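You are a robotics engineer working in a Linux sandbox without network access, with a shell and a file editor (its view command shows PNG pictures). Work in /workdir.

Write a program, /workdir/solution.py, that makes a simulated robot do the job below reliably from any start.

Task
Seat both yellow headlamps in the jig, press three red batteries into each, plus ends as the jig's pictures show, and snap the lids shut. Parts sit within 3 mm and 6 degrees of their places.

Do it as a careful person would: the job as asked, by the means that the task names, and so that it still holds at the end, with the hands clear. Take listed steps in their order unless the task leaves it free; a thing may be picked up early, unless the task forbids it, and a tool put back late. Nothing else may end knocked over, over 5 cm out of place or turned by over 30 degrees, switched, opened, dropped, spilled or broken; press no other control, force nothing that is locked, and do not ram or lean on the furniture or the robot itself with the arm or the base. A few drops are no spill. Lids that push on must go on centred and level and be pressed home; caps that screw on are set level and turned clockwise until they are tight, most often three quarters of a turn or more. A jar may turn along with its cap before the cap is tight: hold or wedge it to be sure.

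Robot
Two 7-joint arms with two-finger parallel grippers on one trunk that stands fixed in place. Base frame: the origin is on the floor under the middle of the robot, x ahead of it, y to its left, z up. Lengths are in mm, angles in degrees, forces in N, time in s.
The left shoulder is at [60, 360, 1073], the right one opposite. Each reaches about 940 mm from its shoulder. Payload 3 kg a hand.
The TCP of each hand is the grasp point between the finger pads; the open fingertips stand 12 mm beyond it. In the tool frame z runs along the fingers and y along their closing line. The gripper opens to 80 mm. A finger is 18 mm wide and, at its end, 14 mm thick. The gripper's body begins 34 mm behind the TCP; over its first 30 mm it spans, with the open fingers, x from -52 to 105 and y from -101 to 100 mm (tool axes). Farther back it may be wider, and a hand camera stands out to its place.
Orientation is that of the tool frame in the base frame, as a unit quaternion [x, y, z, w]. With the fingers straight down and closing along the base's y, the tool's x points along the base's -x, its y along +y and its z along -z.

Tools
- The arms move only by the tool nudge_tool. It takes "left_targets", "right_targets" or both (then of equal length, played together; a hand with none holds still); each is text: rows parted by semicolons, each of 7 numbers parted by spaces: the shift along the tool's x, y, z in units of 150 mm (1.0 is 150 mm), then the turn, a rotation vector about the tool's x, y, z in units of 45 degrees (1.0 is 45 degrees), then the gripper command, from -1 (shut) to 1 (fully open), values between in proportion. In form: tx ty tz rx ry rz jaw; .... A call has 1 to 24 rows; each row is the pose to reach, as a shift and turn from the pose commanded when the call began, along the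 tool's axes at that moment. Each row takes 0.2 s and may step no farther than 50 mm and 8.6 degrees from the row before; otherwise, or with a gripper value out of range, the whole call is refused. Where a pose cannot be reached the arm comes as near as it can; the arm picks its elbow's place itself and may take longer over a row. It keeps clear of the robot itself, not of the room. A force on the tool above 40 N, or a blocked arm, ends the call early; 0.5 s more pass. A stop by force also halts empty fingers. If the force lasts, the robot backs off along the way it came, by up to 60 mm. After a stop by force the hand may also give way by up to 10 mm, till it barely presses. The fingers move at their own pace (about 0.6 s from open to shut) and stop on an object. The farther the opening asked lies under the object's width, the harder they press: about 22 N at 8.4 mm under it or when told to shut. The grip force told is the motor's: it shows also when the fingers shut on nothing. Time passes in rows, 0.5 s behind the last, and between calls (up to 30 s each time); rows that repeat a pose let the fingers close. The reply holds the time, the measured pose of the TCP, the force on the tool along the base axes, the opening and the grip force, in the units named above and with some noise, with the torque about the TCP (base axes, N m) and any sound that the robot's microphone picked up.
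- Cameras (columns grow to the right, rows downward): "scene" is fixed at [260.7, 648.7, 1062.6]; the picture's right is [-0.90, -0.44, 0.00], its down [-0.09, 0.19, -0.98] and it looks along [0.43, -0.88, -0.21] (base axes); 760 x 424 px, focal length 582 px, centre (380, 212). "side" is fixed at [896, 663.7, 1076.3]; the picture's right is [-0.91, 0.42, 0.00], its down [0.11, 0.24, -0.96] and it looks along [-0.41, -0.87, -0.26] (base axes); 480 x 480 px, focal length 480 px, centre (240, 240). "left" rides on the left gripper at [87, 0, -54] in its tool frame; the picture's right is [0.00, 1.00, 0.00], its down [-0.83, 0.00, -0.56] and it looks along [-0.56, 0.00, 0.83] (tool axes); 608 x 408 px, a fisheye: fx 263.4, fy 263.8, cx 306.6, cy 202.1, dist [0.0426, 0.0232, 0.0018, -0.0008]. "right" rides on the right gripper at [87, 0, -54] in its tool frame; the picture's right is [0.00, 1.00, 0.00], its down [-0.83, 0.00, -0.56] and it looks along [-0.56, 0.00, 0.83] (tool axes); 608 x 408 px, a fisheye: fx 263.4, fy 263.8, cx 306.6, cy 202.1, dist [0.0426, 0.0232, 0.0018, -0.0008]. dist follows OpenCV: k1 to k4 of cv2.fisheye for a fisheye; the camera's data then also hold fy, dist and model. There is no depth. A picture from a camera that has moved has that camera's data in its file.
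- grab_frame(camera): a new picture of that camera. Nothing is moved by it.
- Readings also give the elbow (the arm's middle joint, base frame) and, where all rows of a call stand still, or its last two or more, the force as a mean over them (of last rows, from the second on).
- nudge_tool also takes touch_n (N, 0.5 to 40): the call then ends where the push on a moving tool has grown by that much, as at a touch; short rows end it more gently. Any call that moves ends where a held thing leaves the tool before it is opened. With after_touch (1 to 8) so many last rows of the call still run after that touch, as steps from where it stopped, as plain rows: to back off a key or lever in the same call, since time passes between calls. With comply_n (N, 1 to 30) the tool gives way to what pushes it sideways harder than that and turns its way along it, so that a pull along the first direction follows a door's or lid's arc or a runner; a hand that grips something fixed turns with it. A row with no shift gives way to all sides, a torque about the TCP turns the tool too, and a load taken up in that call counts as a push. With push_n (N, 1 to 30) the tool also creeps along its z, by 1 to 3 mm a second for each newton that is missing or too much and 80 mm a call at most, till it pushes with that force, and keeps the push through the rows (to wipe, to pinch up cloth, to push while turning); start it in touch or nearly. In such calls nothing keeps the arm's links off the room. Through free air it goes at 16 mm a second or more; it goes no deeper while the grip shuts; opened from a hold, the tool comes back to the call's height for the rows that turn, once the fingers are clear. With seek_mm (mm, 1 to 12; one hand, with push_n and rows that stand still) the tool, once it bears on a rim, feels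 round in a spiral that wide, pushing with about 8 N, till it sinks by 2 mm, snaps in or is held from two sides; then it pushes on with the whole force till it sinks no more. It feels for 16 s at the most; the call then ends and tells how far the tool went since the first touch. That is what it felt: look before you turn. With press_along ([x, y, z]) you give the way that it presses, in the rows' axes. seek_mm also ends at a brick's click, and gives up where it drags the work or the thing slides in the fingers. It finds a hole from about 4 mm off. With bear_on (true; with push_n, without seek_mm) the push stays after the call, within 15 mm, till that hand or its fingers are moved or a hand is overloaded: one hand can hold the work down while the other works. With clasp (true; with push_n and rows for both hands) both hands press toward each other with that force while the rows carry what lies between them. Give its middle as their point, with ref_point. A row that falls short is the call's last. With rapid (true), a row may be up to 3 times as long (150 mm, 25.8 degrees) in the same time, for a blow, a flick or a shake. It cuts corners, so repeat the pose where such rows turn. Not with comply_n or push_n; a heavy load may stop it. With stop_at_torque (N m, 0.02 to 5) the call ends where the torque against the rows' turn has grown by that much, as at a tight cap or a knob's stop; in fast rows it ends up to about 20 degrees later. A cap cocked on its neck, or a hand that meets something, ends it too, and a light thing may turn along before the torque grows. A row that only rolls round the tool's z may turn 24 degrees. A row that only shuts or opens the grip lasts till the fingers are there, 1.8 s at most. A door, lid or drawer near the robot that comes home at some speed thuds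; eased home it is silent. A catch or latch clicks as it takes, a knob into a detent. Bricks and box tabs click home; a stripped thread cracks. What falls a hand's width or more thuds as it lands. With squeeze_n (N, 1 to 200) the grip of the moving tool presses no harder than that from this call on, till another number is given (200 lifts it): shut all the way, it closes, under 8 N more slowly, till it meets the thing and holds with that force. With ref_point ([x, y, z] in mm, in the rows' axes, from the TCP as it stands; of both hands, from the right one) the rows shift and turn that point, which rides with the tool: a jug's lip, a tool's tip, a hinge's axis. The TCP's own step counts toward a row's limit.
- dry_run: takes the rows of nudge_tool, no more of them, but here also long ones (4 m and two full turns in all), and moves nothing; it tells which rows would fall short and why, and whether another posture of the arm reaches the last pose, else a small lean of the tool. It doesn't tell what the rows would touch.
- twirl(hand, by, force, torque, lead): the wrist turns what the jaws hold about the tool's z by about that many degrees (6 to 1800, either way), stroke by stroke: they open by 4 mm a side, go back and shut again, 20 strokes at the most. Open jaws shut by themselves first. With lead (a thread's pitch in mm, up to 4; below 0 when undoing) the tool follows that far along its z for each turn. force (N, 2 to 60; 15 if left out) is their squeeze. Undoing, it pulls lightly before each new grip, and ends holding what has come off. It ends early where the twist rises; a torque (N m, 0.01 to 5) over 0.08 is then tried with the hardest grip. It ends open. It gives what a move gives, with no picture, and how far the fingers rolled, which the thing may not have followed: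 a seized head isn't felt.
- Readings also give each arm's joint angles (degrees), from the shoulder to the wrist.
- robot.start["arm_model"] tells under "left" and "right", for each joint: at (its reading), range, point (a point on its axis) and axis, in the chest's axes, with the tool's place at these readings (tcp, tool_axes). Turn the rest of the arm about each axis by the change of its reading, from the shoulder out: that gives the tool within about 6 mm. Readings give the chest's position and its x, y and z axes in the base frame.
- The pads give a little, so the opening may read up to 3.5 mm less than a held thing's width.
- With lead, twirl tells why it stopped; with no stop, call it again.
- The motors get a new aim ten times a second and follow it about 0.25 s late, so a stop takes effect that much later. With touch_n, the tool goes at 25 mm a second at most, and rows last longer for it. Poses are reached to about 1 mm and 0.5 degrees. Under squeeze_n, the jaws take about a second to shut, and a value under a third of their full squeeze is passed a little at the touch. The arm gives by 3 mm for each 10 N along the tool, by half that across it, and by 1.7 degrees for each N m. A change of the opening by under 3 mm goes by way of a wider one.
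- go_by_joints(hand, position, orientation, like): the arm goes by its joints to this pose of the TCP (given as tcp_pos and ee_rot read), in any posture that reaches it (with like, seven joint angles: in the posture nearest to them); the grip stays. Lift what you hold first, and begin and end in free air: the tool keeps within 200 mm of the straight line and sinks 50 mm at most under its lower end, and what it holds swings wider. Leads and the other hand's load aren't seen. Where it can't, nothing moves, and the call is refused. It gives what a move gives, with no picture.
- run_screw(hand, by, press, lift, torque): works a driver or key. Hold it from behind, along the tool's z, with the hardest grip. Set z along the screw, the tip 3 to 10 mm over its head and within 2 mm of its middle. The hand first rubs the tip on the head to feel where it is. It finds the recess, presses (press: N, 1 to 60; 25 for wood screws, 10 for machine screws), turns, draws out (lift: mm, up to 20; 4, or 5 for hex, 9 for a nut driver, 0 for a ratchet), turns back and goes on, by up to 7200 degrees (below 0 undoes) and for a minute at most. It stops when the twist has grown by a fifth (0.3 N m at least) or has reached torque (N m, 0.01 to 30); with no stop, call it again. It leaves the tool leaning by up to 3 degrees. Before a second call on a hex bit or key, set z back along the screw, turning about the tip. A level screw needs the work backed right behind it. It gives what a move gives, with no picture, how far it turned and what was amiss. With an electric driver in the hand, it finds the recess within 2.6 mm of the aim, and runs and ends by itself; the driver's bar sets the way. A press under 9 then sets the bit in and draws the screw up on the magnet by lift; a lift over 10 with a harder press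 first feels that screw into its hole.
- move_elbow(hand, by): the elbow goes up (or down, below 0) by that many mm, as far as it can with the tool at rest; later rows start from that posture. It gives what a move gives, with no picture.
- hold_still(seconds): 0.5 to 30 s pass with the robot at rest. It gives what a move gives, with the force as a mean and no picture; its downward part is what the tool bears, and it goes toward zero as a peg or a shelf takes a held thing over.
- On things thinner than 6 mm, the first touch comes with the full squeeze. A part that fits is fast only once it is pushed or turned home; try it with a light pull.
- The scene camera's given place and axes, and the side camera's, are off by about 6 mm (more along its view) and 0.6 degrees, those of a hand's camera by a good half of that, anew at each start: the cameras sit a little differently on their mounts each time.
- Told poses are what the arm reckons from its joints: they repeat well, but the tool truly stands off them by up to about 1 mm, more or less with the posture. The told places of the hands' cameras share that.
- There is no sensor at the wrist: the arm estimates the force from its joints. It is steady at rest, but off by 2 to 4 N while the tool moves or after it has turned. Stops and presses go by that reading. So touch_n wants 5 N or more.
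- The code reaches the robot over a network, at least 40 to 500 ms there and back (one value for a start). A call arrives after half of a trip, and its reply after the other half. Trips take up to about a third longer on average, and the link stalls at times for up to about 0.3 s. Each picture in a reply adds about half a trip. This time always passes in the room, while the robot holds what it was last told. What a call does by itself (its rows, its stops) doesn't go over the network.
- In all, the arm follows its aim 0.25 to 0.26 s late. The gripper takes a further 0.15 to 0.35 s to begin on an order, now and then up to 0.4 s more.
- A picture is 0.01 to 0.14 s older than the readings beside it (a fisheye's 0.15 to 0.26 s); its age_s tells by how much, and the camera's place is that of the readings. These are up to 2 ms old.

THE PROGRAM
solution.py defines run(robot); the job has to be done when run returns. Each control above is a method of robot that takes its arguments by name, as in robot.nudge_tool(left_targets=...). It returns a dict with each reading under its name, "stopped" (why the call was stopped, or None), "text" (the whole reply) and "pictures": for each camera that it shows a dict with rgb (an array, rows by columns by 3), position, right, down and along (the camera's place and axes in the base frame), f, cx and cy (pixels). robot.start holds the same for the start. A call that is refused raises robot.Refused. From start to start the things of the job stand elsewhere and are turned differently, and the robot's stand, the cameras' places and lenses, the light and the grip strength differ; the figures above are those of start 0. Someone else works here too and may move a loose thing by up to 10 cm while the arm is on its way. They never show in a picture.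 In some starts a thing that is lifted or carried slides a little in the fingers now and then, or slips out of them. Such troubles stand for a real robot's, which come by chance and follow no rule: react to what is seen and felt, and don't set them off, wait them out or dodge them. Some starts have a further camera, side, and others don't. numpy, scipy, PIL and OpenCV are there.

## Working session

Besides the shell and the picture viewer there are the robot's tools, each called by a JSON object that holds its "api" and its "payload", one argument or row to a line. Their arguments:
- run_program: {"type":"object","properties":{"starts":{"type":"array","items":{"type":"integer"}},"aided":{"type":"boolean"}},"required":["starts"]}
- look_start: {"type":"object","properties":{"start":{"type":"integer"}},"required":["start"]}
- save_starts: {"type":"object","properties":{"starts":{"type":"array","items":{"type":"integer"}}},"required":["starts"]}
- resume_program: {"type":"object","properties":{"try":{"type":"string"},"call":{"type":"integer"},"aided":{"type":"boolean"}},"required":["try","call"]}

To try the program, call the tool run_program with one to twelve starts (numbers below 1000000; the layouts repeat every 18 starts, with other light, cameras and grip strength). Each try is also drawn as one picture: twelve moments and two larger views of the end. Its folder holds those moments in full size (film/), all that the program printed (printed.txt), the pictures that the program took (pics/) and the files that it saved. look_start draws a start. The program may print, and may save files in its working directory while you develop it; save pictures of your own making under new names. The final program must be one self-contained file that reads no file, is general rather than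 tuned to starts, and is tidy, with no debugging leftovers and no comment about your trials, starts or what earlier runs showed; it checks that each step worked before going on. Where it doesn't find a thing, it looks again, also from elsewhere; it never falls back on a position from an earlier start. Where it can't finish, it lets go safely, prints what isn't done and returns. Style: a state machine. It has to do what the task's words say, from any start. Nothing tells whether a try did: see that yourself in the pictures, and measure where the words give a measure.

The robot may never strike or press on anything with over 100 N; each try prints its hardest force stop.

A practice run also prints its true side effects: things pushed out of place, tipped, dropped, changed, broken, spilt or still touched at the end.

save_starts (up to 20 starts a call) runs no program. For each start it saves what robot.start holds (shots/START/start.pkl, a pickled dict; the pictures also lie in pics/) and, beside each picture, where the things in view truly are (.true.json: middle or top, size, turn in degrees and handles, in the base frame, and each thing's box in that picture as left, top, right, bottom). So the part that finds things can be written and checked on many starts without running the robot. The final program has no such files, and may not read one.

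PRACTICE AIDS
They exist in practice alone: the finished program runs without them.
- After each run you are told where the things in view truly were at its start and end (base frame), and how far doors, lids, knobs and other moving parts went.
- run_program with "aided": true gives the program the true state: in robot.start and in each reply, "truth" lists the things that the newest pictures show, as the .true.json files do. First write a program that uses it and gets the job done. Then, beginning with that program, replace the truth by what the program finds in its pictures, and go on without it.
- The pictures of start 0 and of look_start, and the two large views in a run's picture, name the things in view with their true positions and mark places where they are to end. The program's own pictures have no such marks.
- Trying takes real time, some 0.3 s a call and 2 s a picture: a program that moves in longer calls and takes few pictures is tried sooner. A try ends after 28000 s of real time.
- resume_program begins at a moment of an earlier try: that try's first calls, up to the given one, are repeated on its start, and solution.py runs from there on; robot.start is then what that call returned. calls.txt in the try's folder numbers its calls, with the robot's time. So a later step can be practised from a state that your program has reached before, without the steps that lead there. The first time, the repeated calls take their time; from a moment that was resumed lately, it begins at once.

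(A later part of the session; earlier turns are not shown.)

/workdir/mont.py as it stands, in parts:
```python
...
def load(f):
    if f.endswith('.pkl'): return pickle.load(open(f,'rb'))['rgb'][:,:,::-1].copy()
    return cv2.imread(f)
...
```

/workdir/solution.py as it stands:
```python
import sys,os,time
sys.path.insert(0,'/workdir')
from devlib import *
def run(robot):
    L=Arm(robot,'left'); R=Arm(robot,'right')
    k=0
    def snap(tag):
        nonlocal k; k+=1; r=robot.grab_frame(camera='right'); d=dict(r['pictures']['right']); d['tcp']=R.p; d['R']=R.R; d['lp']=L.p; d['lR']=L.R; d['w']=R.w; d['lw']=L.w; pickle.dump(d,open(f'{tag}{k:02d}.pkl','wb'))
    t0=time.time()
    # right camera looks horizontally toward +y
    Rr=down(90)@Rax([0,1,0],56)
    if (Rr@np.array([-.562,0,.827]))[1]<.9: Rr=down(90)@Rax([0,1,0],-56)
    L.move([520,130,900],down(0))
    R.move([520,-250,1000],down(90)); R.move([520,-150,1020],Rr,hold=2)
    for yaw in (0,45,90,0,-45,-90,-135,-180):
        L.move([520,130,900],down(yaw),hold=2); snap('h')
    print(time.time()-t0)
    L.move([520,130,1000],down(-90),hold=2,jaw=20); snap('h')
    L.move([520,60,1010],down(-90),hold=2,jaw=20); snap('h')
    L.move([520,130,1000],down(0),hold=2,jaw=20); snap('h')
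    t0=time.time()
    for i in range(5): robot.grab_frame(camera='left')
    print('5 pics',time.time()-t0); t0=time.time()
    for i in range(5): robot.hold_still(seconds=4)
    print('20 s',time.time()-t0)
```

View /workdir/tmp/m.png

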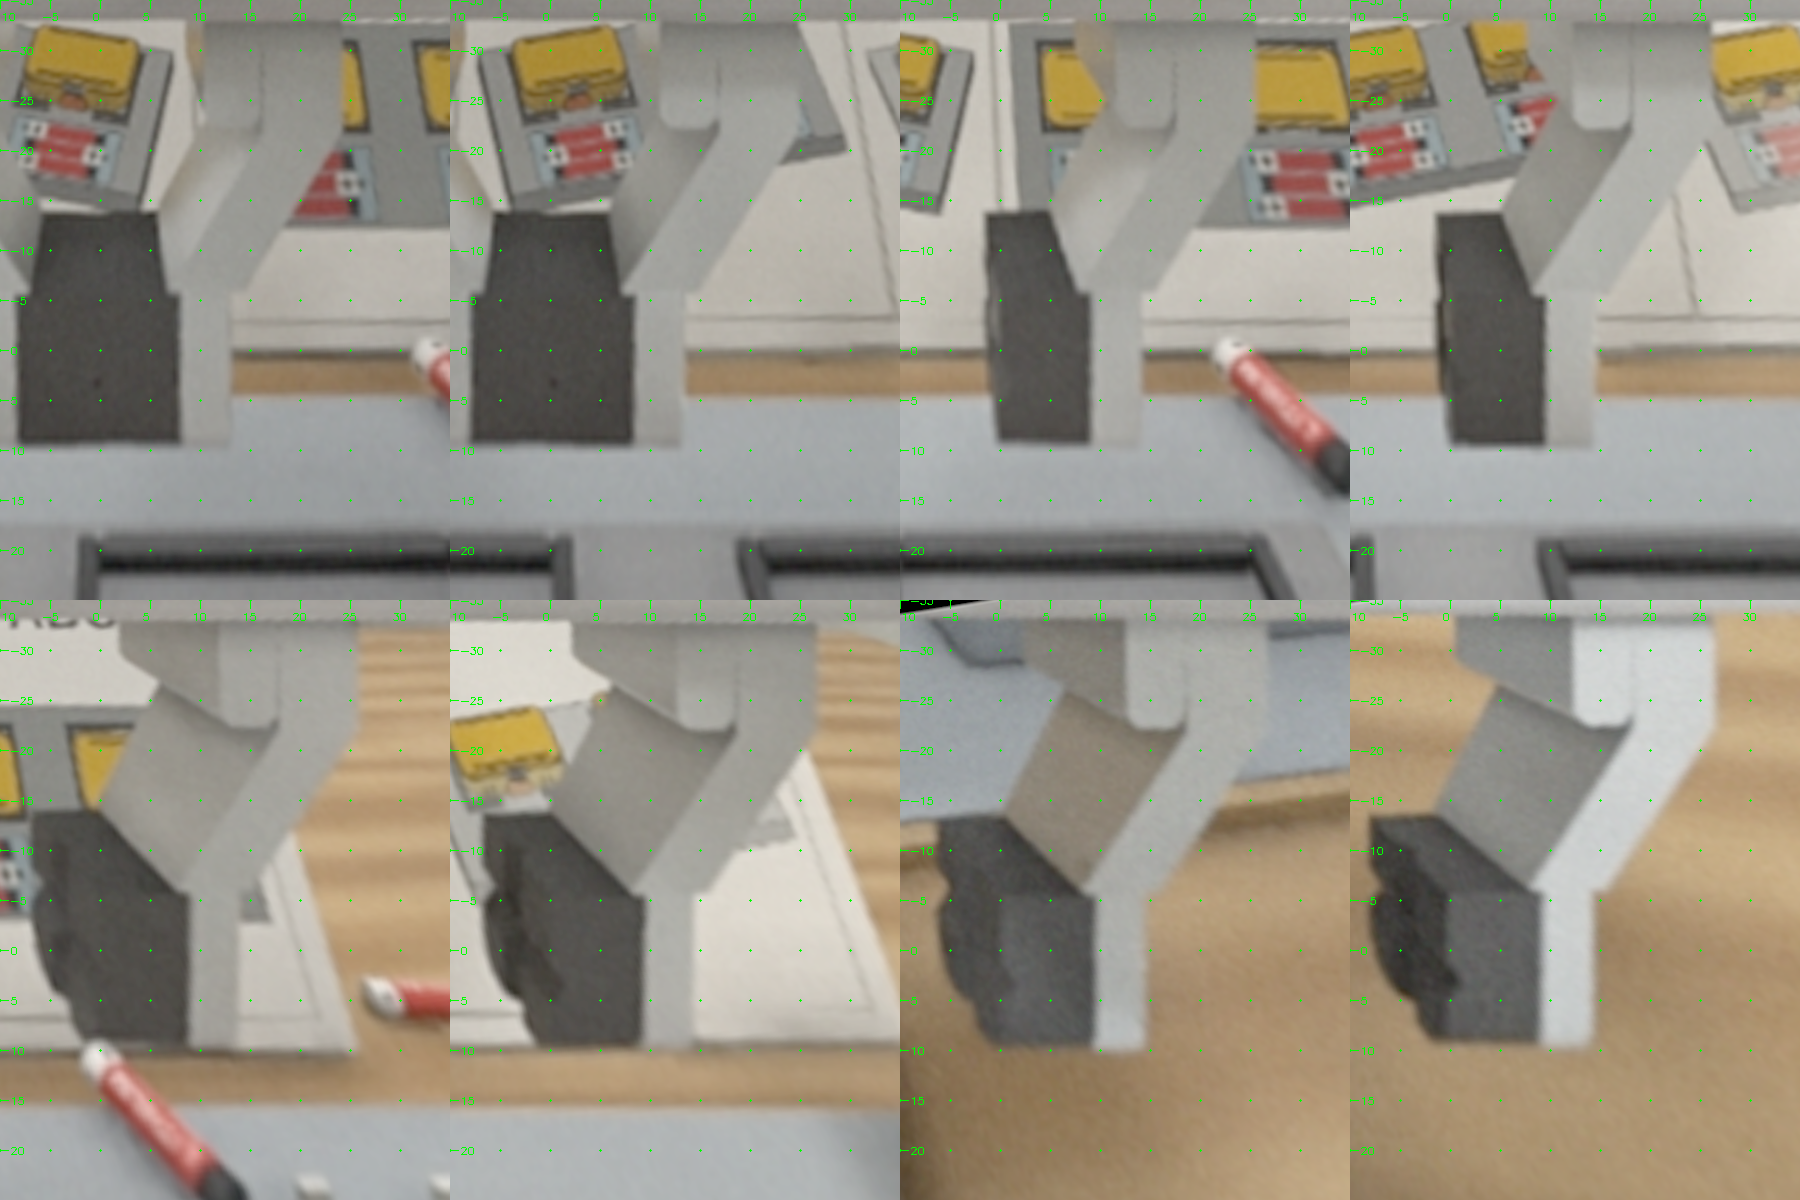

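```bash
mkdir -p /workdir/src && cd /workdir && cat > src/a_geometry.py <<'E'
"""Seat two headlamps in the jig, press three batteries into each and snap the lids shut.

Lengths are in mm, angles in degrees.  The file has five parts: geometry, vision (edge models
fitted to the hand cameras' pictures), planning (grasps and paths checked against boxes), the
arm driver, and the state machine that does the job.

Frames of the things, all with z up:
  jig      origin on its top face, x from its pictures toward its pockets
  lamp     origin in the middle of its top rim, x toward the hinge
  battery  origin in its middle, x toward the plus end
  leaflet  origin in the middle of its lower edge, x away from the reader
"""
import itertools
import math
from dataclasses import dataclass, field

import cv2
import numpy as np
from scipy.optimize import least_squares
from scipy.spatial.transform import Rotation

# ---------------------------------------------------------------------------- geometry

X, Y, Z = np.eye(3)

JIG_HEIGHT, BOARD_HEIGHT = 27.0, 11.0       # top faces over the table
POCKET_X, POCKET_Y = 17.3, 50.0
PICTURE_X, PICTURE_PITCH = -32.0, 11.32     # the battery pictures on the jig
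LAMP_HEIGHT, LAMP_LENGTH, HINGE_X = 21.0, 66.0, 20.5
SLOT_PITCH, SLOT_DEPTH = 11.8, 6.0          # depth of a seated battery's axis under the rim
BATTERY_LENGTH, BATTERY_RADIUS = 44.5, 5.25
LEAFLET_WIDTH, LEAFLET_LENGTH, LEAFLET_LEAN = 420.0, 297.0, 26.8
FINGER_END = 12.0                           # fingertips beyond the TCP


def turn(rotation_vector):
    """Rotation matrices of one or many rotation vectors."""
    return Rotation.from_rotvec(rotation_vector, degrees=True).as_matrix()


def turn_vector(matrix):
    return Rotation.from_matrix(matrix).as_rotvec(degrees=True)


def norm(vector):
    return float(np.linalg.norm(vector))


def unit(vectors):
    return vectors / (np.linalg.norm(vectors, axis=-1, keepdims=True) + 1e-12)


def angle_between(a, b):
    return math.degrees(math.atan2(norm(np.cross(a, b)), np.dot(a, b)))


def upright(x_axis):
    """The axes with this x and a level y."""
    y_axis = unit(np.cross(Z, x_axis))
    return np.stack([unit(x_axis), y_axis, np.cross(unit(x_axis), y_axis)], axis=1)


class Pose:
    """A place p and axes R; `pose @ other` chains poses or carries points out of the frame."""

    def __init__(self, p=(0, 0, 0), R=np.eye(3)):
        self.p, self.R = np.array(p, float), R

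    def __matmul__(self, other):
        if isinstance(other, Pose):
            return Pose(self @ other.p, self.R @ other.R)
        return np.asarray(other, float) @ self.R.T + self.p

    def inverse(self):
        return Pose(-self.R.T @ self.p, self.R.T)

    def shifted(self, shift):
        return Pose(self.p + shift, self.R)

    def yaw(self):
        return math.degrees(math.atan2(self.R[1, 0], self.R[0, 0]))


def level(p, yaw=0.0):
    return Pose(p, turn(yaw * Z))


def lid_frame(angle):
    """The lid in the lamp's frame, 0 shut to 180 open: x from the hinge outward, z off its inner face."""
    return Pose((HINGE_X, 0, 0), turn((angle - 180) * Y))


def box(x, y, z, frame=Pose()):
    """A box from its spans in a frame, as a row: middle, half sizes, axes."""
    spans = np.sort(np.array([x, y, z], float))
    return np.r_[frame @ spans.mean(1), np.ptp(spans, axis=1) / 2, frame.R.ravel()]


def carried(pose, boxes):
    boxes = np.array(boxes, float)
    boxes[:, :3] = pose @ boxes[:, :3]
    boxes[:, 6:] = (pose.R @ boxes[:, 6:].reshape(-1, 3, 3)).reshape(-1, 9)
    return boxes


def box_points(row):
    """Corners and the middles of the edges and faces of a box."""
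    steps = np.array(list(itertools.product((-1, 0, 1), repeat=3)))
    return row[:3] + (steps * row[3:6]) @ row[6:].reshape(3, 3).T


def clearance(first, second, enough=15.0):
    """Least gap between two sets of boxes (separating axes), counted up to `enough`."""
    first, second = np.asarray(first), np.asarray(second)
    offsets = first[:, None, :3] - second[None, :, :3]
    outside = np.abs(np.einsum("mnk,nkj->mnj", offsets, second[:, 6:].reshape(-1, 3, 3))) - second[:, 3:6]
    i, j = np.nonzero(outside.max(2) - np.linalg.norm(first[:, 3:6], axis=1)[:, None] < enough)
    if not len(i):
        return enough
    a, b = (rows[:, 6:].reshape(-1, 3, 3).transpose(0, 2, 1) for rows in (first[i], second[j]))
    crossed = np.cross(a[:, :, None], b[:, None]).reshape(-1, 9, 3)
    axes = unit(np.concatenate([a, b, crossed + 1e-6 * a[:, :1]], axis=1))
    gaps = (np.abs(axes @ offsets[i, j][:, :, None])
            - np.abs(axes @ a.transpose(0, 2, 1)) @ first[i, 3:6, None]
            - np.abs(axes @ b.transpose(0, 2, 1)) @ second[j, 3:6, None])
    return min(enough, float(gaps.max(1).min()))


def finger_boxes(opening, closing_to=None):
    """The fingers in the tool frame, with the room that they sweep while closing."""
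    outer, inner = opening / 2, (opening if closing_to is None else closing_to) / 2
    return [box((-width, width), (side * (inner + near), side * (outer + far)), z)
            for side in (-1, 1)
            for width, near, far, z in ((9, 0, 14.3, (-6, FINGER_END)), (10, 8, 21, (-14, -6)),
                                        (10.5, 11, 26.5, (-34, -14)))]


HAND_BOXES = [box((-22, 22), (-103, 103), (-64, -34)),      # body
              box((-33, 33), (-105, 103), (-125, -64)),
              box((-53, -22), (-18, 18), (-82, -44)),       # box on its back
              box((74, 111), (-15, 15), (-85, -48)),        # camera
              box((22, 80), (-8, 8), (-102, -64)),
              box((-46, 46), (-46, 92), (-158, -108)),      # wrist
              box((-46, 46), (-46, 46), (-290, -158))]


def lamp_boxes(lid_angle=180.0):
    lid = lid_frame(lid_angle)
    return [box((-21.5, 21), (-33, 33), (-LAMP_HEIGHT, 0)), box((-25, -21), (-10, 10), (-18, -6)),
            box((0, 41), (-33, 33), (-8.5, 0), lid), box((39, 44), (-6, 6), (-4, 9.5), lid)]


def battery_boxes():
    """Two crossed boxes that stand in for the round section."""
    length = (-BATTERY_LENGTH / 2, BATTERY_LENGTH / 2)
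    return [box(length, (-5.25, 5.25), (-2.6, 2.6)), box(length, (-2.6, 2.6), (-5.25, 5.25))]


def leaflet_sheet(leaflet):
    """The leaflet's face: z runs up the sheet, x into it."""
    return leaflet @ Pose(R=turn(LEAFLET_LEAN * Y))
E
cat > src/b_vision.py <<'E'


# ---------------------------------------------------------------------------- vision

LIGHT, BLUE, RED, YELLOW = range(4)
CHANNELS = np.array([[1 / 3, 1 / 3, 1 / 3], [0, 0, 1], [1, -2, 1], [-0.3, 1.3, -1]], np.float32)
CAMERA_MOUNT = Pose((86.7, 0, -53.1), np.array([[0, -0.82713, -0.56201], [1, 0, 0], [0, -0.56201, 0.82713]]))


class View:
    """A hand camera's picture as linear colour channels, with the camera's pose and a mask."""

    def __init__(self, picture, tcp, mount_error, blinds):
        u, _, vt = np.linalg.svd(np.array([picture[k] for k in ("right", "down", "along")], float).T)
        self.tool = Pose(tcp, u @ vt @ CAMERA_MOUNT.R.T)
        self.camera = self.tool @ CAMERA_MOUNT.shifted(mount_error)
        self.focal = np.array([picture["f"], picture["fy"]])
        self.centre = np.array([picture["cx"], picture["cy"]])
        self.distortion = np.r_[picture["dist"][::-1], 1.0]
        rgb = cv2.GaussianBlur(picture["rgb"].astype(np.float32), (0, 0), 0.7)
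        rows, columns = np.indices(rgb.shape[:2])
        radius = np.hypot(columns - self.centre[0], rows - self.centre[1])
        self.mask = ((radius < 1.1 * self.focal[0]) & (rows < self.centre[1] + 0.55 * self.focal[1])).astype(np.uint8)
        self.mask[:2] = 0
        self.layers = rgb @ CHANNELS.T / np.percentile(rgb.mean(2)[self.mask > 0], 75)
        self.mask = self.masked(carried(self.tool, blinds)) if len(blinds) else self.mask

    def pixels(self, points):
        q = (points - self.camera.p) @ self.camera.R
        off_axis = np.hypot(q[..., 0], q[..., 1]) + 1e-9
        angle = np.arctan2(off_axis, q[..., 2])
        scale = angle * np.polyval(self.distortion, angle ** 2) / off_axis
        return q[..., :2] * scale[..., None] * self.focal + self.centre

    def rays(self, pixels):
        q = (pixels - self.centre) / self.focal
        radius = angle = np.linalg.norm(q, axis=-1, keepdims=True)
        for _ in range(8):
            angle = radius / np.polyval(self.distortion, angle ** 2)
        return np.concatenate([unit(q) * np.sin(angle), np.cos(angle)], axis=-1) @ self.camera.R.T

    def masked(self, boxes):
        """The mask without what these boxes cover."""
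        mask = self.mask.copy()
        for row in boxes:
            hull = cv2.convexHull(np.rint(self.pixels(box_points(row))).astype(np.int32))
            cv2.fillConvexPoly(mask, hull, 0)
            cv2.polylines(mask, [hull], True, 0, 3)
        return mask

    def without(self, boxes):
        view = object.__new__(View)
        view.__dict__.update(self.__dict__, mask=self.masked(boxes))
        return view

    def sample(self, pixels):
        """All channels at a table of pixels, and whether each pixel can be seen."""
        where = pixels.astype(np.float32)
        return (cv2.remap(self.layers, where, None, cv2.INTER_LINEAR, borderMode=cv2.BORDER_REPLICATE),
                cv2.remap(self.mask, where, None, cv2.INTER_NEAREST) > 0)

    def patch(self, frame, xs, ys):
        """The same on a grid in the xy plane of a frame."""
        grid = np.stack(np.meshgrid(xs, ys, [0.0], indexing="ij"), axis=-1)[:, :, 0]
        return self.sample(self.pixels(frame @ grid))


def edge(a, b, rise, channel, count):
    """Points from a to b on an edge across which a channel grows in the direction `rise`."""
    a, b = np.array(a, float), np.array(b, float)
    return [np.r_[a + (b - a) * (k + 0.5) / count, rise, unit(b - a), channel] for k in range(count)]


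def frame_edges(middle, half_x, half_y, outward, channel, corner=6.0):
    """The straight sides of a level, rounded rectangle."""
    x, y, rows = half_x - corner, half_y - corner, []
    for side in (-1, 1):
        rows += edge((middle + side * half_x, -y, 0), (middle + side * half_x, y, 0), side * outward * X, channel, 10)
        rows += edge((middle - x, side * half_y, 0), (middle + x, side * half_y, 0), side * outward * Y, channel, 7)
    return rows


class Outline:
    """An edge model.  That of a round thing turns about its x to face the camera."""

    def __init__(self, rows, round_thing=False):
        rows = np.array(rows)
        self.points, self.rises, self.tangents = rows[:, :3], rows[:, 3:6], rows[:, 6:9]
        self.channels, self.round_thing = rows[:, 9].astype(int), round_thing

    def place(self, view, p, R, offsets=0.0):
        """Pixels of the points plus offsets, for one pose or a batch."""
        if self.round_thing:
            across = unit(np.cross(view.camera.p - p, R[..., 0]))
            R = np.stack([R[..., 0], across, np.cross(R[..., 0], across)], axis=-1)
        return view.pixels((self.points + offsets) @ np.swapaxes(R, -1, -2) + p[..., None, :])

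    def contrast(self, views, p, R, span):
        """For a batch of poses, the share of the edges that rise as they should within +-span."""
        total, index = 0.0, np.arange(len(self.points))
        for view in views:
            (high, seen_high), (low, seen_low) = (view.sample(self.place(view, p, R, side * span * self.rises))
                                                  for side in (1, -1))
            rise = (high - low)[:, index, self.channels]
            total = total + (np.tanh(rise / 0.3) * seen_high * seen_low).mean(1)
        return total / len(views)

    def search(self, views, starts, spread, spans, count=300):
        """The best pose near the starts, by resampling round the leaders in ever finer steps."""
        random = np.random.default_rng(0)
        p, R = np.array([s.p for s in starts]), np.array([s.R for s in starts])
        for step, span in enumerate(spans):
            leaders = np.argsort(-self.contrast(views, p, R, span))[:max(3, 24 - 4 * step)]
            parents = leaders[np.arange(count) % len(leaders)]
            noise = random.normal(size=(count, 6)) * spread * 0.72 ** step
            noise[:len(leaders)] = 0
            p, R = p[parents] + noise[:, :3], R[parents] @ turn(noise[:, 3:])
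        scores = self.contrast(views, p, R, spans[-1])
        return Pose(p[scores.argmax()], R[scores.argmax()]), scores.max()

    def edges(self, view, pose, reach):
        """Where each edge lies within `reach` pixels of the model: pixels, normals, found, seen."""
        pixels = self.place(view, pose.p, pose.R)
        normals = unit(self.place(view, pose.p, pose.R, 0.1 * self.tangents) - pixels)[:, ::-1] * (1, -1)
        normals *= np.sign(((self.place(view, pose.p, pose.R, 0.1 * self.rises) - pixels) * normals).sum(1))[:, None]
        steps, index = np.arange(-reach - 0.75, reach + 0.8, 0.25), np.arange(len(pixels))
        values, seen = view.sample(pixels[:, None] + steps[:, None] * normals[:, None])
        values = values[index, :, self.channels]
        slope, steps = values[:, 6:] - values[:, :-6], steps[3:-3]
        peak, height = slope.argmax(1), slope.max(1, keepdims=True)
        weights = np.maximum(slope - 0.7 * height, 0) * (np.abs(steps - steps[peak][:, None]) < 2.1) + 1e-9
        offsets = weights @ steps / weights.sum(1)
        found = seen.all(1) & (peak > 0) & (peak < len(steps) - 1) & (height[:, 0] > 0.04)
        return pixels + offsets[:, None] * normals, normals, found, seen.all(1)

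    def refine(self, views, start, spread, prior=None, reaches=(3, 2.5, 2)):
        """Fit the pose to the edges, held toward `prior` by `spread` (shift, then turn about its own axes)."""
        prior, spread, pose = prior or start, np.maximum(spread, 1e-3), start
        state = np.r_[start.p - prior.p, turn_vector(prior.R.T @ start.R)] / spread

        def moved(x):
            return Pose(prior.p + (x * spread)[:3], prior.R @ turn((x * spread)[3:]))

        def misses(x, measured):
            at = moved(x)
            return [((self.place(view, at.p, at.R) - pixels) * normals).sum(1)[found]
                    for view, (pixels, normals, found, _) in zip(views, measured)]

        def residuals(x, measured):
            errors = np.concatenate(misses(x, measured)) / 0.5
            return np.r_[np.sign(errors) * np.sqrt(np.log1p(errors ** 2)), x]

        for reach in reaches:
            measured = [self.edges(view, pose, reach) for view in views]
            state = least_squares(residuals, state, args=(measured,), max_nfev=12).x
            pose = moved(state)
        support = [(np.abs(miss) < 1).sum() / max(seen.sum(), len(seen) / 2)
                   for miss, (_, _, _, seen) in zip(misses(state, measured), measured)]
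        return pose, np.array(support)


def finger_outline(opening):
    """The borders of the dark finger pads, in the tool frame."""
    rows = []
    for side in (-1, 1):
        y = [side * (opening / 2 + offset) for offset in (1, 8, 9.25, 8.4)]
        rows += edge((9, y[2], -4), (9, y[2], 8), side * Y, LIGHT, 12)
        rows += edge((6.5, y[0], 11.4), (6.5, y[1], 11.4), Z, LIGHT, 8)
        rows += edge((-6, y[3], -5.8), (7, y[3], -5.8), -Z, LIGHT, 8)
        rows += edge((-8.3, y[0], -5.8), (-8.3, y[1] - side, -5.8), -Z, LIGHT, 6)
    return Outline(rows)


def jig_outline(polarity=None):
    """The red bars of the jig's pictures; their ends too once the polarity is known."""
    rows = []
    for pocket, slot in itertools.product((0, 1), (0, 1, 2)):
        x, y = PICTURE_X + (slot - 1) * PICTURE_PITCH, (2 * pocket - 1) * POCKET_Y
        for side in (-1, 1):
            rows += edge((x + side * 4.49, y - 11, 0), (x + side * 4.49, y + 11, 0), -side * X, RED, 4)
            if polarity:
                end = y + side * (12.53 if side == polarity[pocket, slot] else 16.62)
                rows += edge((x - 3, end, 0), (x + 3, end, 0), -side * Y, RED, 3)
    return Outline(rows)


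def battery_outline():
    """Sides and end rings of the red sleeve, and the step from it to the white and the black cap."""
    rows, r = [], BATTERY_RADIUS
    for side, end in ((-1, -15.75), (1, 14.25)):
        rows += edge((-14.5, side * r, 0), (13, side * r, 0), -side * Y, RED, 10)
        for angle in np.radians([-45, -22, 0, 22, 45]):
            point = np.array([end, r * math.sin(angle), r * math.cos(angle)])
            along = np.array([0, math.cos(angle), -math.sin(angle)])
            rows += edge(point - along, point + along, -side * X, RED, 1)
            rows += edge(point - along, point + along, X, LIGHT, 1)
    return Outline(rows, round_thing=True)


RIM_EDGES = frame_edges(0, 17.7, 29.7, 1, LIGHT) + frame_edges(0, 20, 32, -1, BLUE)
RIM = Outline(RIM_EDGES)
OPEN_LAMP = Outline(RIM_EDGES + frame_edges(2 * HINGE_X, 20, 32, 1, LIGHT)[10:])
BATTERY = battery_outline()
LEAFLET = Outline(edge((0, -200, 0), (0, 200, 0), X, BLUE, 30) + sum(
    (edge((2, side * LEAFLET_WIDTH / 2, 4), (55, side * LEAFLET_WIDTH / 2, 109), -side * Y, BLUE, 10)
     for side in (-1, 1)), []))


def measure_mount(picture, tcp, opening):
    """How far the camera sits off its told place, from where it sees its own fingers."""
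    view = View(picture, tcp, np.zeros(3), [])
    outline = finger_outline(opening)
    starts = [view.tool @ Pose(shift) for shift in itertools.product(np.arange(-12, 13, 3.0), repeat=3)]
    pose, _ = outline.search([view], starts, np.r_[2, 2, 2, 0, 0, 0], (2, 2, 1.5, 1, 1, 0.7))
    pose, support = outline.refine([view], pose, np.r_[10, 10, 10, 0, 0, 0])
    return -(view.tool.inverse() @ pose.p), support[0]


def peaks(values, floor, spacing):
    """Rows and columns of the local maxima above a floor, the highest first."""
    values = values.astype(np.float32)
    spots = np.argwhere((values >= cv2.dilate(values, np.ones((spacing, spacing)))) & (values > floor))
    return spots[np.argsort(-values[tuple(spots.T)])]


def find_jig(views):
    """The jig and the plus direction of each slot, from pairs of red spots a pocket pitch apart."""
    guesses = []
    for view in views:
        spots = peaks(cv2.GaussianBlur(view.layers[..., RED] * view.mask, (0, 0), 4), 0.12, 11)[:25]
        rays = [ray / -ray[2] for ray in view.rays(spots[:, ::-1].astype(float)) if ray[2] < -0.3]
        for a, b in itertools.permutations(rays, 2):
            distance, across = 2 * POCKET_Y / norm(b - a), unit(b - a)
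            if across[1] > 0.5 and 100 < distance < 500:
                guess = Pose(view.camera.p + distance * (a + b) / 2, upright(np.cross(across, Z)))
                guesses.append((view, guess @ Pose((-PICTURE_X, 0, 0))))
    bars = jig_outline()
    guesses.sort(key=lambda g: -bars.contrast([g[0]], g[1].p[None], g[1].R[None], 2.0)[0])
    best = None
    for _, guess in guesses[:6]:
        pose, score = bars.search(views, [guess], np.r_[3, 4, 5, 0, 0, 2], (2, 2, 2, 1.5, 1.5, 1.2, 1.2))
        if best is None or score > best[1]:
            best = pose, score
    if best is None:
        return None
    polarity = read_polarity(views, best[0])
    pose, support = jig_outline(polarity).refine(views, best[0], np.r_[10, 10, 10, 0, 0, 5])
    return (pose, polarity) if support.max() > 0.7 else None


def read_polarity(views, jig):
    """For each (pocket, slot), the sign of the jig's y toward which the picture's white plus end lies."""
    polarity = {}
    for pocket, slot in itertools.product((0, 1), (0, 1, 2)):
        row = jig @ Pose((PICTURE_X + (slot - 1) * PICTURE_PITCH, (2 * pocket - 1) * POCKET_Y, 0))
        ends = np.array([15, 17, 19, 21.0])
        patches = [view.patch(row, np.arange(-3, 4.0), np.r_[-ends, ends]) for view in views]
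        lighter = sum((values[..., LIGHT] * np.repeat([-1, 1], 4)).sum() for values, seen in patches if seen.all())
        polarity[pocket, slot] = 1 if lighter > 0 else -1
    return polarity


def find_leaflet(views, table):
    """The leaflet behind the jig, from its bright lower edge and sides; `table` is the jig's foot."""
    starts = [table @ level((x, y, 0), yaw) for x in range(110, 230, 8)
              for y in range(-160, 161, 10) for yaw in range(-12, 13, 3)]
    pose, _ = LEAFLET.search(views, starts, np.r_[4, 6, 0, 0, 0, 1.5], (7, 6, 5, 4, 3, 2, 2))
    pose, support = LEAFLET.refine(views, pose, np.r_[5, 5, 0, 0, 0, 2])
    return pose if support.max() > 0.5 else None
E
cat > build.py <<'E'
import sys,glob
parts=''.join(open(f).read() for f in sorted(glob.glob('/workdir/src/[a-e]_*.py')))
open('/workdir/sol.py','w').write(parts)
if len(sys.argv)>1:
    open('/workdir/solution.py','w').write(parts+(open(sys.argv[1]).read() if sys.argv[1]!='final' else ''))
E
cat > t1.py <<'E'
from sol import *
import pickle,time
np.set_printoptions(precision=2,suppress=True,linewidth=170)
L=pickle.load(open('tmp/layouts.pkl','rb'))
out={}
for s in range(18):
    d=pickle.load(open(f'shots/{s}/start.pkl','rb')); t0=time.time()
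    views=[];ms=[]
    for a in('left','right'):
        m,sup=measure_mount(d['pictures'][a],d[a+'_tcp_pos'],d[a+'_gripper_width']); ms+=[m,round(float(sup),2)]
        views.append(View(d['pictures'][a],d[a+'_tcp_pos'],m,finger_boxes(80)))
    t1=time.time(); r=find_jig(views); t2=time.time()
    tj=np.array([t for t in L[s] if t['name']=='lamp jig'][0]['centre'])*[1,1,0]+[0,0,767]
    if r is None: print(s,'NO JIG',ms); continue
    jig,pol=r; lf=find_leaflet(views,jig.shifted(-27*Z)); t3=time.time()
    single=[jig_outline(pol).refine([v],jig,np.r_[10,10,0,0,0,5],prior=Pose(np.r_[jig.p[:2],767],jig.R))[0].p[:2]-tj[:2] for v in views]
    print(s,*ms,'jig',jig.p-tj,round(jig.yaw(),1),''.join('+-'[v<0] for v in pol.values()),*single,'leaf',lf and ((lf.p-tj)[:2],round(lf.yaw(),1)),'%.1f %.1f %.1f'%(t1-t0,t2-t1,t3-t2))
    out[s]=(ms[0],ms[2],lf and (lf.p,lf.R))
pickle.dump(out,open('tmp/leaflets.pkl','wb'))
E
python build.py; python t1.py
```

```text
0 [-0.   -3.95  3.87] 0.96 [ 6.84 -1.11 -1.95] 0.99 jig [-0.78  0.06 -1.56] 0.0 +-++-+ [-1.88  1.09] [-1.27 -0.92] leaf (array([139.23,  19.1 ]), -1.0) 0.2 0.2 0.2
1 [-4.25  3.67 -2.81] 0.99 [ 0.39 -1.5  -0.92] 0.99 jig [-1.24  0.99 -0.53] -0.1 +-++-+ [-2.38  1.11] [-0.5   0.63] leaf (array([153.28,  21.5 ]), 0.1) 0.1 0.2 0.2
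2 [-0.55 -2.9  -0.49] 0.99 [ 4.36 -1.39 -7.87] 1.0 jig [ 2.86 -1.57  0.89] 0.2 +-++-+ [ 4.16 -2.07] [-0.77 -1.16] leaf (array([161.53, -63.18]), -2.4) 0.1 0.2 0.2
3 [ 1.75  0.35 -1.03] 1.0 [ 2.88 -0.89 -6.39] 1.0 jig [-2.57 -0.96  1.03] -0.0 +-++-+ [-3.04 -1.73] [-0.57 -0.1 ] leaf (array([152.94,  37.41]), 6.0) 0.1 0.2 0.2
4 [-0.68  2.87 -0.23] 0.74 [ 2.93 -1.38 -4.  ] 1.0 jig [-0.41 -1.86  0.84] -0.1 +-++-+ [ 1.33 -1.98] [-0.51 -1.57] leaf (array([152.01, -89.35]), -3.6) 0.1 0.2 0.2
5 [-1.97 -1.1   3.42] 0.99 [ 3.64 -1.82 -3.86] 1.0 jig [-1.55 -0.54  1.64] 0.2 +-++-+ [-1.15 -1.64] [1.07 0.32] leaf (array([153.  , -37.38]), -2.0) 0.1 0.2 0.2
6 [1.95 1.92 0.96] 1.0 [ 1.15 -1.58 -4.83] 1.0 jig [ 0.83 -1.73 -0.29] -0.3 +-++-+ [-0.13 -1.19] [ 1.68 -2.04] leaf (array([154.92, -40.08]), 0.7) 0.1 0.2 0.2
7 [0.27 2.6  2.2 ] 1.0 [ 2.07  4.23 -0.51] 0.85 jig [2.26 1.25 0.37] 0.2 +-++-+ [2.29 1.3 ] [2.9  0.82] leaf (array([ 162.68, -101.93]), 0.3) 0.1 0.2 0.2
8 [-1.23  0.71 -3.47] 0.93 [0.76 1.36 2.66] 0.85 jig [ 0.97 -0.07  0.06] 0.0 +-++-+ [ 2.36 -0.12] [-0.26  0.21] leaf (array([165.03,  28.78]), -4.6) 0.1 0.2 0.2
9 [-4.24 -0.93  2.9 ] 1.0 [ 2.17 -2.05 -2.18] 0.99 jig [ 0.73 -0.25  0.69] -0.1 +-++-+ [-2.35 -0.49] [2.27 0.13] leaf (array([154.33, -39.64]), -1.7) 0.1 0.2 0.2
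10 [ 2.03 -1.83  0.14] 0.82 [-4.03 -1.83  0.09] 0.79 jig [ 3.09 -1.23 -2.36] 0.1 +-++-+ [ 1.12 -0.11] [ 1.19 -2.46] leaf (array([169.54, -56.52]), 4.1) 0.1 0.2 0.2
11 [ 2.    0.27 -0.71] 1.0 [-3.96  3.15  1.57] 1.0 jig [1.57 0.84 0.02] 0.1 +-++-+ [1.69 0.91] [1.49 0.77] leaf (array([163.04, -18.45]), 2.9) 0.1 0.2 0.2
12 [ 3.47  2.91 -2.  ] 1.0 [1.99 2.9  1.31] 1.0 jig [ 5.25 -5.91 -7.08] 0.1 +-++-+ [-2.37 -1.08] [ 1.62 -1.  ] leaf (array([168.67, -96.48]), -2.4) 0.1 0.2 0.2
13 [-0.11 -0.84 -5.95] 1.0 [ 1.67 -2.13 -7.33] 1.0 jig [ 1.01  0.36 -0.08] 0.3 +-++-+ [1.54 0.55] [0.46 0.24] leaf (array([159.76,  84.52]), -2.0) 0.2 0.3 0.2
14 [ 1.54 -1.8   5.25] 1.0 [-7.9   2.86  4.92] 1.0 jig [ 1.06 -0.07  1.23] 0.1 +-++-+ [ 3.17 -0.57] [0.52 0.47] leaf (array([144.56,   6.67]), -2.8) 0.1 0.2 0.2
15 [ 0.34 -0.34  2.44] 0.93 [-1.71  1.44 -4.52] 0.99 jig [-1.19 -1.47  1.13] -0.1 +-++-+ [-0.09 -2.38] [-1.22 -0.89] leaf (array([140.85,  47.08]), 2.2) 0.1 0.3 0.2
16 [-0.77  2.62 -3.27] 1.0 [-1.41  0.37  2.  ] 0.82 jig [ 0.47 -1.44 -3.3 ] 0.3 +-++-+ [-3.09  0.88] [-0.13 -3.63] leaf (array([146.76,  64.73]), -1.6) 0.1 0.2 0.2
17 [-0.35  0.5  -3.99] 0.9 [ 1.73 -3.23 -1.61] 1.0 jig [-4.88 -4.21  4.76] -0.1 +-++-+ [-3.84 -1.17] [-0.65 -0.17] leaf (array([125.21,   6.72]), 0.2) 0.1 0.2 0.2
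```

```bash
cd /workdir && cat >> src/b_vision.py <<'E'


class Bench:
    """What stays put: the table, the kit board round the jig, and the leaflet."""

    def __init__(self, jig):
        self.jig, self.leaflet = jig, None
        self.table = jig.shifted(-JIG_HEIGHT * Z)

    def floor(self, point):
        """The height of the surface under a point."""
        if np.all(np.abs((self.jig.inverse() @ point)[:2] - (-1.2, 0)) < (52, 100)):
            return self.jig.p[2]
        on_board = np.all(np.abs((self.table.inverse() @ point)[:2] - (7, -20)) < (105, 250))
        return self.table.p[2] + BOARD_HEIGHT * on_board

    def holds(self, point):
        x, y, _ = self.table.inverse() @ point
        return -200 < x < 330 and abs(y) < 560

    def meet(self, origin, ray, lift):
        """Where a ray comes down to `lift` over the surface."""
        for rise in (JIG_HEIGHT, BOARD_HEIGHT, 0):
            height = self.table.p[2] + rise
            point = origin + ray * (height + lift - origin[2]) / min(ray[2], -1e-3)
            if self.floor(point) > height - 3:
                break
        return point

    def printed_matter(self):
        """Boxes round the printed batteries, which must not be taken for real ones."""
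        sheet = leaflet_sheet(self.leaflet)
        return ([box((-50, -14), (y - 20, y + 20), (0, 0), self.jig) for y in (-POCKET_Y, POCKET_Y)]
                + [box((0, 0), (y, y + 50), (z, z + 70), sheet) for y in range(-200, 200, 50) for z in range(12, 290, 70)])

    def pocket(self, index):
        """The pose of a lamp seated in a pocket."""
        return self.jig @ Pose((POCKET_X, (2 * index - 1) * POCKET_Y, LAMP_HEIGHT))

    def boxes(self):
        """The obstacles, grown by the margins that they deserve."""
        rows = [box((-230, 600), (-900, 900), (-40, 0), self.table),
                box((-99.5, 113.5), (-271.5, 231.5), (-5, BOARD_HEIGHT), self.table),
                box((-54, 52), (-101, 101), (-20, 0), self.jig)]
        rows += [box((x - 10, x + 10), (y - 4, y + 4), (5, BOARD_HEIGHT + 11.5), self.table)
                 for x in (-53, 7.5, 67.5) for y in (-236, -206, -164, -134)]
        rows += [box((POCKET_X - 25, POCKET_X + 25), (y - 35, y + 35), (0, 5), self.jig) for y in (-POCKET_Y, POCKET_Y)]
        if self.leaflet:
            half = LEAFLET_WIDTH / 2 + 6
            rows += [box((-6, 10), (-half, half), (-10, LEAFLET_LENGTH + 10), leaflet_sheet(self.leaflet)),
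                     box((60, 200), (-half, half), (0, 120), self.leaflet)]
        return np.array(rows)


def find_batteries(view, bench, farthest):
    """Every battery that a view shows within a distance of the camera."""
    view, found = view.without(bench.printed_matter()), []
    colour = view.layers[..., RED] / (view.layers[..., LIGHT] + 0.15) * view.mask
    for spot in peaks(cv2.GaussianBlur(colour, (0, 0), 2.5), 0.28, 9):
        point = bench.meet(view.camera.p, view.rays(spot[::-1].astype(float)), BATTERY_RADIUS)
        if norm(point - view.camera.p) > farthest or not bench.holds(point):
            continue
        if any(np.all(np.abs(other.inverse() @ point) < (22, 7, 20)) for other in found):
            continue
        starts = [level(point, yaw) @ Pose((shift, side, 0))
                  for yaw in range(0, 360, 10) for shift in (-12, -6, 0, 6, 12) for side in (-2.5, 0, 2.5)]
        pose, score = BATTERY.search([view], starts, np.r_[2, 2, 0, 0, 0, 5], (2.5, 2, 2, 1.5, 1.5), count=150)
        if score < 0.3:
            continue
        pose, support = BATTERY.refine([view], pose, np.r_[5, 5, 1.5, 0, 4, 10])
        if support[0] > 0.55 and all(norm(pose.p - other.p) > 8 for other in found):
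            found.append(Pose(pose.p, upright(pose.R[:, 0])))
    return found


def find_lamps(view, bench, farthest):
    """Every open lamp that a view shows within a distance of the camera."""
    plane = Pose(view.camera.p * (1, 1, 0) + (bench.table.p[2] + 27) * Z)
    steps, found = np.arange(-farthest, farthest, 3.0), []
    values, seen = view.patch(plane, steps, steps)
    dark = cv2.GaussianBlur(((values[..., LIGHT] < 0.45) & seen).astype(np.float32), (0, 0), 5)
    for spot in peaks(dark, 0.5, 15):
        point = bench.meet(view.camera.p, unit(plane @ np.r_[steps[spot], 0] - view.camera.p), LAMP_HEIGHT)
        if norm(point - view.camera.p) > farthest or not bench.holds(point):
            continue
        if any(norm(other @ (HINGE_X, 0, 0) - point) < 50 for other in found):
            continue
        starts = [level(point, yaw) @ Pose((0, side, 0), turn(tilt)) @ Pose((-shift, 0, 0))
                  for yaw in range(0, 360, 10) for shift in (0, 10, 20, 30, 40) for side in (-5, 0, 5)
                  for tilt in (0 * X, 15 * X, -15 * X, 15 * Y, -15 * Y)]
        pose, score = fit_lamp([view], starts)
        if score > 0.45:
            found.append(pose)
    return found


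def fit_lamp(views, starts):
    """The open lamp near the starts, tried both ways round because its lid looks much like it."""
    spread, best = np.r_[3, 3, 2, 5, 5, 4], None
    for spans in ((5, 4, 3, 2.5, 2, 1.5, 1.2, 1.2), (2.5, 2, 2, 1.5, 1.5, 1.2, 1.2, 1.2)):
        pose, _ = OPEN_LAMP.search(views, starts, spread, spans)
        pose, _ = OPEN_LAMP.refine(views, pose, np.r_[5, 5, 3, 8, 8, 8])
        score = OPEN_LAMP.contrast(views, pose.p[None], pose.R[None], 1.2)[0]
        if best is None or score > best[1]:
            best = pose, score
        starts = [pose @ level((2 * HINGE_X, 0, 0), 180)]
    return best
E
cat > t2.py <<'E'
from sol import *
import pickle,time,sys
np.set_printoptions(precision=1,suppress=True,linewidth=190)
L=pickle.load(open('tmp/layouts.pkl','rb')); C=pickle.load(open('tmp/leaflets.pkl','rb'))
def wrap(a): return (a+180)%360-180
for s in range(18):
    d=pickle.load(open(f'shots/{s}/start.pkl','rb'))
    tj=np.array([t for t in L[s] if t['name']=='lamp jig'][0]['centre'])*[1,1,0]+[0,0,767]
    bench=Bench(Pose(tj)); views=[View(d['pictures'][a],d[a+'_tcp_pos'],m,finger_boxes(80)) for a,m in zip(('left','right'),C[s])]
    bench.leaflet=find_leaflet(views,bench.table)
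    TB=[t for t in L[s] if t['name']=='lithium battery']; TL=[t for t in L[s] if t['name']=='winter headlamp']
    for a,v in zip('LR',views):
        t0=time.time(); B=find_batteries(v,bench,520); t1=time.time(); La=find_lamps(v,bench,520); t2=time.time()
        o=[]
        for t in TB:
            e=min(B,key=lambda b:norm(b.p-t['centre']),default=None); dist=norm(v.camera.p-t['centre'])
            o.append('%.0f/%.0f'%(norm(e.p-t['centre']),abs(wrap(e.yaw()-t['yaw']))) if e and norm(e.p-t['centre'])<20 else ('MISS%d'%dist if dist<520 else '-'))
        o+=['FALSE%s'%(b.p-tj) for b in B if min(norm(b.p-t['centre']) for t in TB)>20]
        o.append('|')
        for t in TL:
            f=lambda b:norm(b@(0,0,-10.5)-t['centre'])
            e=min(La,key=f,default=None); dist=norm(v.camera.p-t['centre'])
            o.append('%.0f/%.0f/%.0f'%(f(e),abs(wrap(e.yaw()+90-t['yaw'])),angle_between(e.R[:,2],Z)-t['tilt']) if e and f(e)<60 else ('MISS%d'%dist if dist<520 else '-'))
        o+=['FALSE%s'%(b.p-tj) for b in La if min(norm(b.p-t['centre']) for t in TL)>60]
        print(s,a,*o,'  %.1f %.1f'%(t1-t0,t2-t1))
E
python build.py; python t2.py
```

```text
0 L - - - 3/2 - - | MISS362 MISS416   0.1 0.7
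0 R 1/1 2/0 - 1/2 - 2/1 | - -   0.2 0.0
1 L 3/3 - - - - - | MISS401 MISS430   0.1 0.4
1 R - 1/0 - 2/0 0/0 1/0 | MISS462 -   0.2 0.2
2 L - - 3/1 - - - | MISS454 MISS371   0.1 0.4
2 R - - 1/0 1/1 - - | - -   0.1 0.0
3 L - - - - - 3/2 | MISS435 MISS463   0.1 0.4
3 R 0/1 0/0 1/0 1/1 1/1 1/1 | MISS500 -   0.3 0.2
4 L - 3/0 MISS514 - - - | MISS366 MISS484   0.0 0.5
4 R 3/1 1/1 1/0 2/0 2/1 11/2 | - -   0.3 0.0
5 L 3/1 - - - - - | MISS407 MISS488   0.1 0.6
5 R 1/1 4/0 2/1 3/1 12/0 2/1 | - -   0.4 0.0
6 L 1/1 - - - - - | MISS443 MISS372   0.1 0.3
6 R 2/1 1/1 4/1 3/1 5/1 3/1 | - -   0.4 0.0
7 L 13/0 - 1/1 - - - | MISS394 MISS481   0.1 0.6
7 R 2/1 - - 2/0 1/0 - | MISS506 -   0.2 0.3
8 L 3/0 2/1 8/3 2/2 - - | MISS355 MISS435   0.2 0.4
8 R 1/1 1/1 6/5 1/1 MISS506 1/1 | - -   0.2 0.0
9 L 3/0 - - - - 2/1 | MISS451 -   0.1 0.2
9 R 1/1 1/1 1/0 1/2 1/1 1/1 | - -   0.3 0.0
10 L 1/2 - - - - - | MISS476 MISS477   0.0 0.4
10 R 4/0 4/0 3/0 3/1 2/1 3/0 | - MISS498   0.3 0.2
11 L - 1/1 1/1 - - - | MISS469 MISS440   0.1 0.4
11 R MISS512 2/0 - 0/1 1/0 1/1 | MISS373 -   0.2 0.2
12 L - - - - - - | MISS447 -   0.0 0.2
12 R 7/1 2/0 2/1 - 1/1 - | - -   0.2 0.0
13 L - - - 2/1 1/1 - | MISS414 MISS517   0.1 0.4
13 R 1/2 1/1 - 0/1 1/1 1/1 | - -   0.2 0.0
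14 L - 5/0 1/0 - - 5/0 | MISS322 MISS358   0.1 0.4
14 R - 1/1 - 2/0 - 1/0 | - -   0.1 0.0
15 L - - 1/0 - - - | 13/1/-8 MISS466   0.0 0.4
15 R 3/1 2/2 1/0 1/0 2/0 2/2 | - -   0.3 0.2
16 L - 3/0 3/1 - - - | 10/3/-8 MISS433   0.1 0.4
16 R MISS511 4/0 3/1 - 7/1 - | - -   0.1 0.0
17 L - 4/0 - - 5/1 4/0 | MISS403 MISS405   0.1 0.4
17 R 0/0 1/1 1/2 1/2 1/1 - | - MISS459   0.2 0.2
```

```bash
cd /workdir && cat > dv.py <<'E'
import numpy as np,cv2
def overlay(rgb,view,items,centre,half=45,scale=4,text='',gamma=.7):
    c=view.pixels(np.array(centre,float)); M=np.array([[scale,0,-(c[0]-half)*scale],[0,scale,-(c[1]-half)*scale]])
    im=cv2.warpAffine((255*(rgb[:,:,::-1]/255.)**gamma).astype(np.uint8),M,(int(2*half*scale),)*2,flags=cv2.INTER_CUBIC)
    for outline,pose,col in items:
        for u in outline.place(view,pose.p,pose.R):
            q=M@np.r_[u,1]; cv2.circle(im,(int(q[0]),int(q[1])),1,col,-1)
    cv2.putText(im,text,(4,14),0,.5,(0,255,255),1)
    return im
def sheet(ims,cols,out='/workdir/tmp/m.png'):
    ims=list(ims)
    while len(ims)%cols: ims.append(np.zeros_like(ims[0]))
    cv2.imwrite(out,np.vstack([np.hstack(ims[k:k+cols]) for k in range(0,len(ims),cols)]))
E
cat > t3.py <<'E'
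import sol
from sol import *
from dv import *
import pickle,time,sys
L=pickle.load(open('tmp/layouts.pkl','rb')); C=pickle.load(open('tmp/leaflets.pkl','rb'))
ims=[]; orig=sol.fit_lamp
for s in range(18):
    d=pickle.load(open(f'shots/{s}/start.pkl','rb'))
    tj=np.array([t for t in L[s] if t['name']=='lamp jig'][0]['centre'])*[1,1,0]+[0,0,767]
    bench=Bench(Pose(tj)); views=[View(d['pictures'][a],d[a+'_tcp_pos'],m,finger_boxes(80)) for a,m in zip(('left','right'),C[s])]
    bench.leaflet=find_leaflet(views,bench.table)
    res=[]
    def spy(v,st):
        p,sc=orig(v,st); res.append((p,sc)); return p,sc
    sol.fit_lamp=spy
    find_lamps(views[0],bench,520)
    for p,sc in res: ims.append(overlay(d['pictures']['left']['rgb'],views[0],[(OPEN_LAMP,p,(0,255,0))],p@(20,0,0),half=42,scale=3,text='%d %.2f t%.0f'%(s,sc,angle_between(p.R[:,2],Z))))
print(len(ims)); sheet(ims[:49],7)
E
python t3.py
```

```text
34
```

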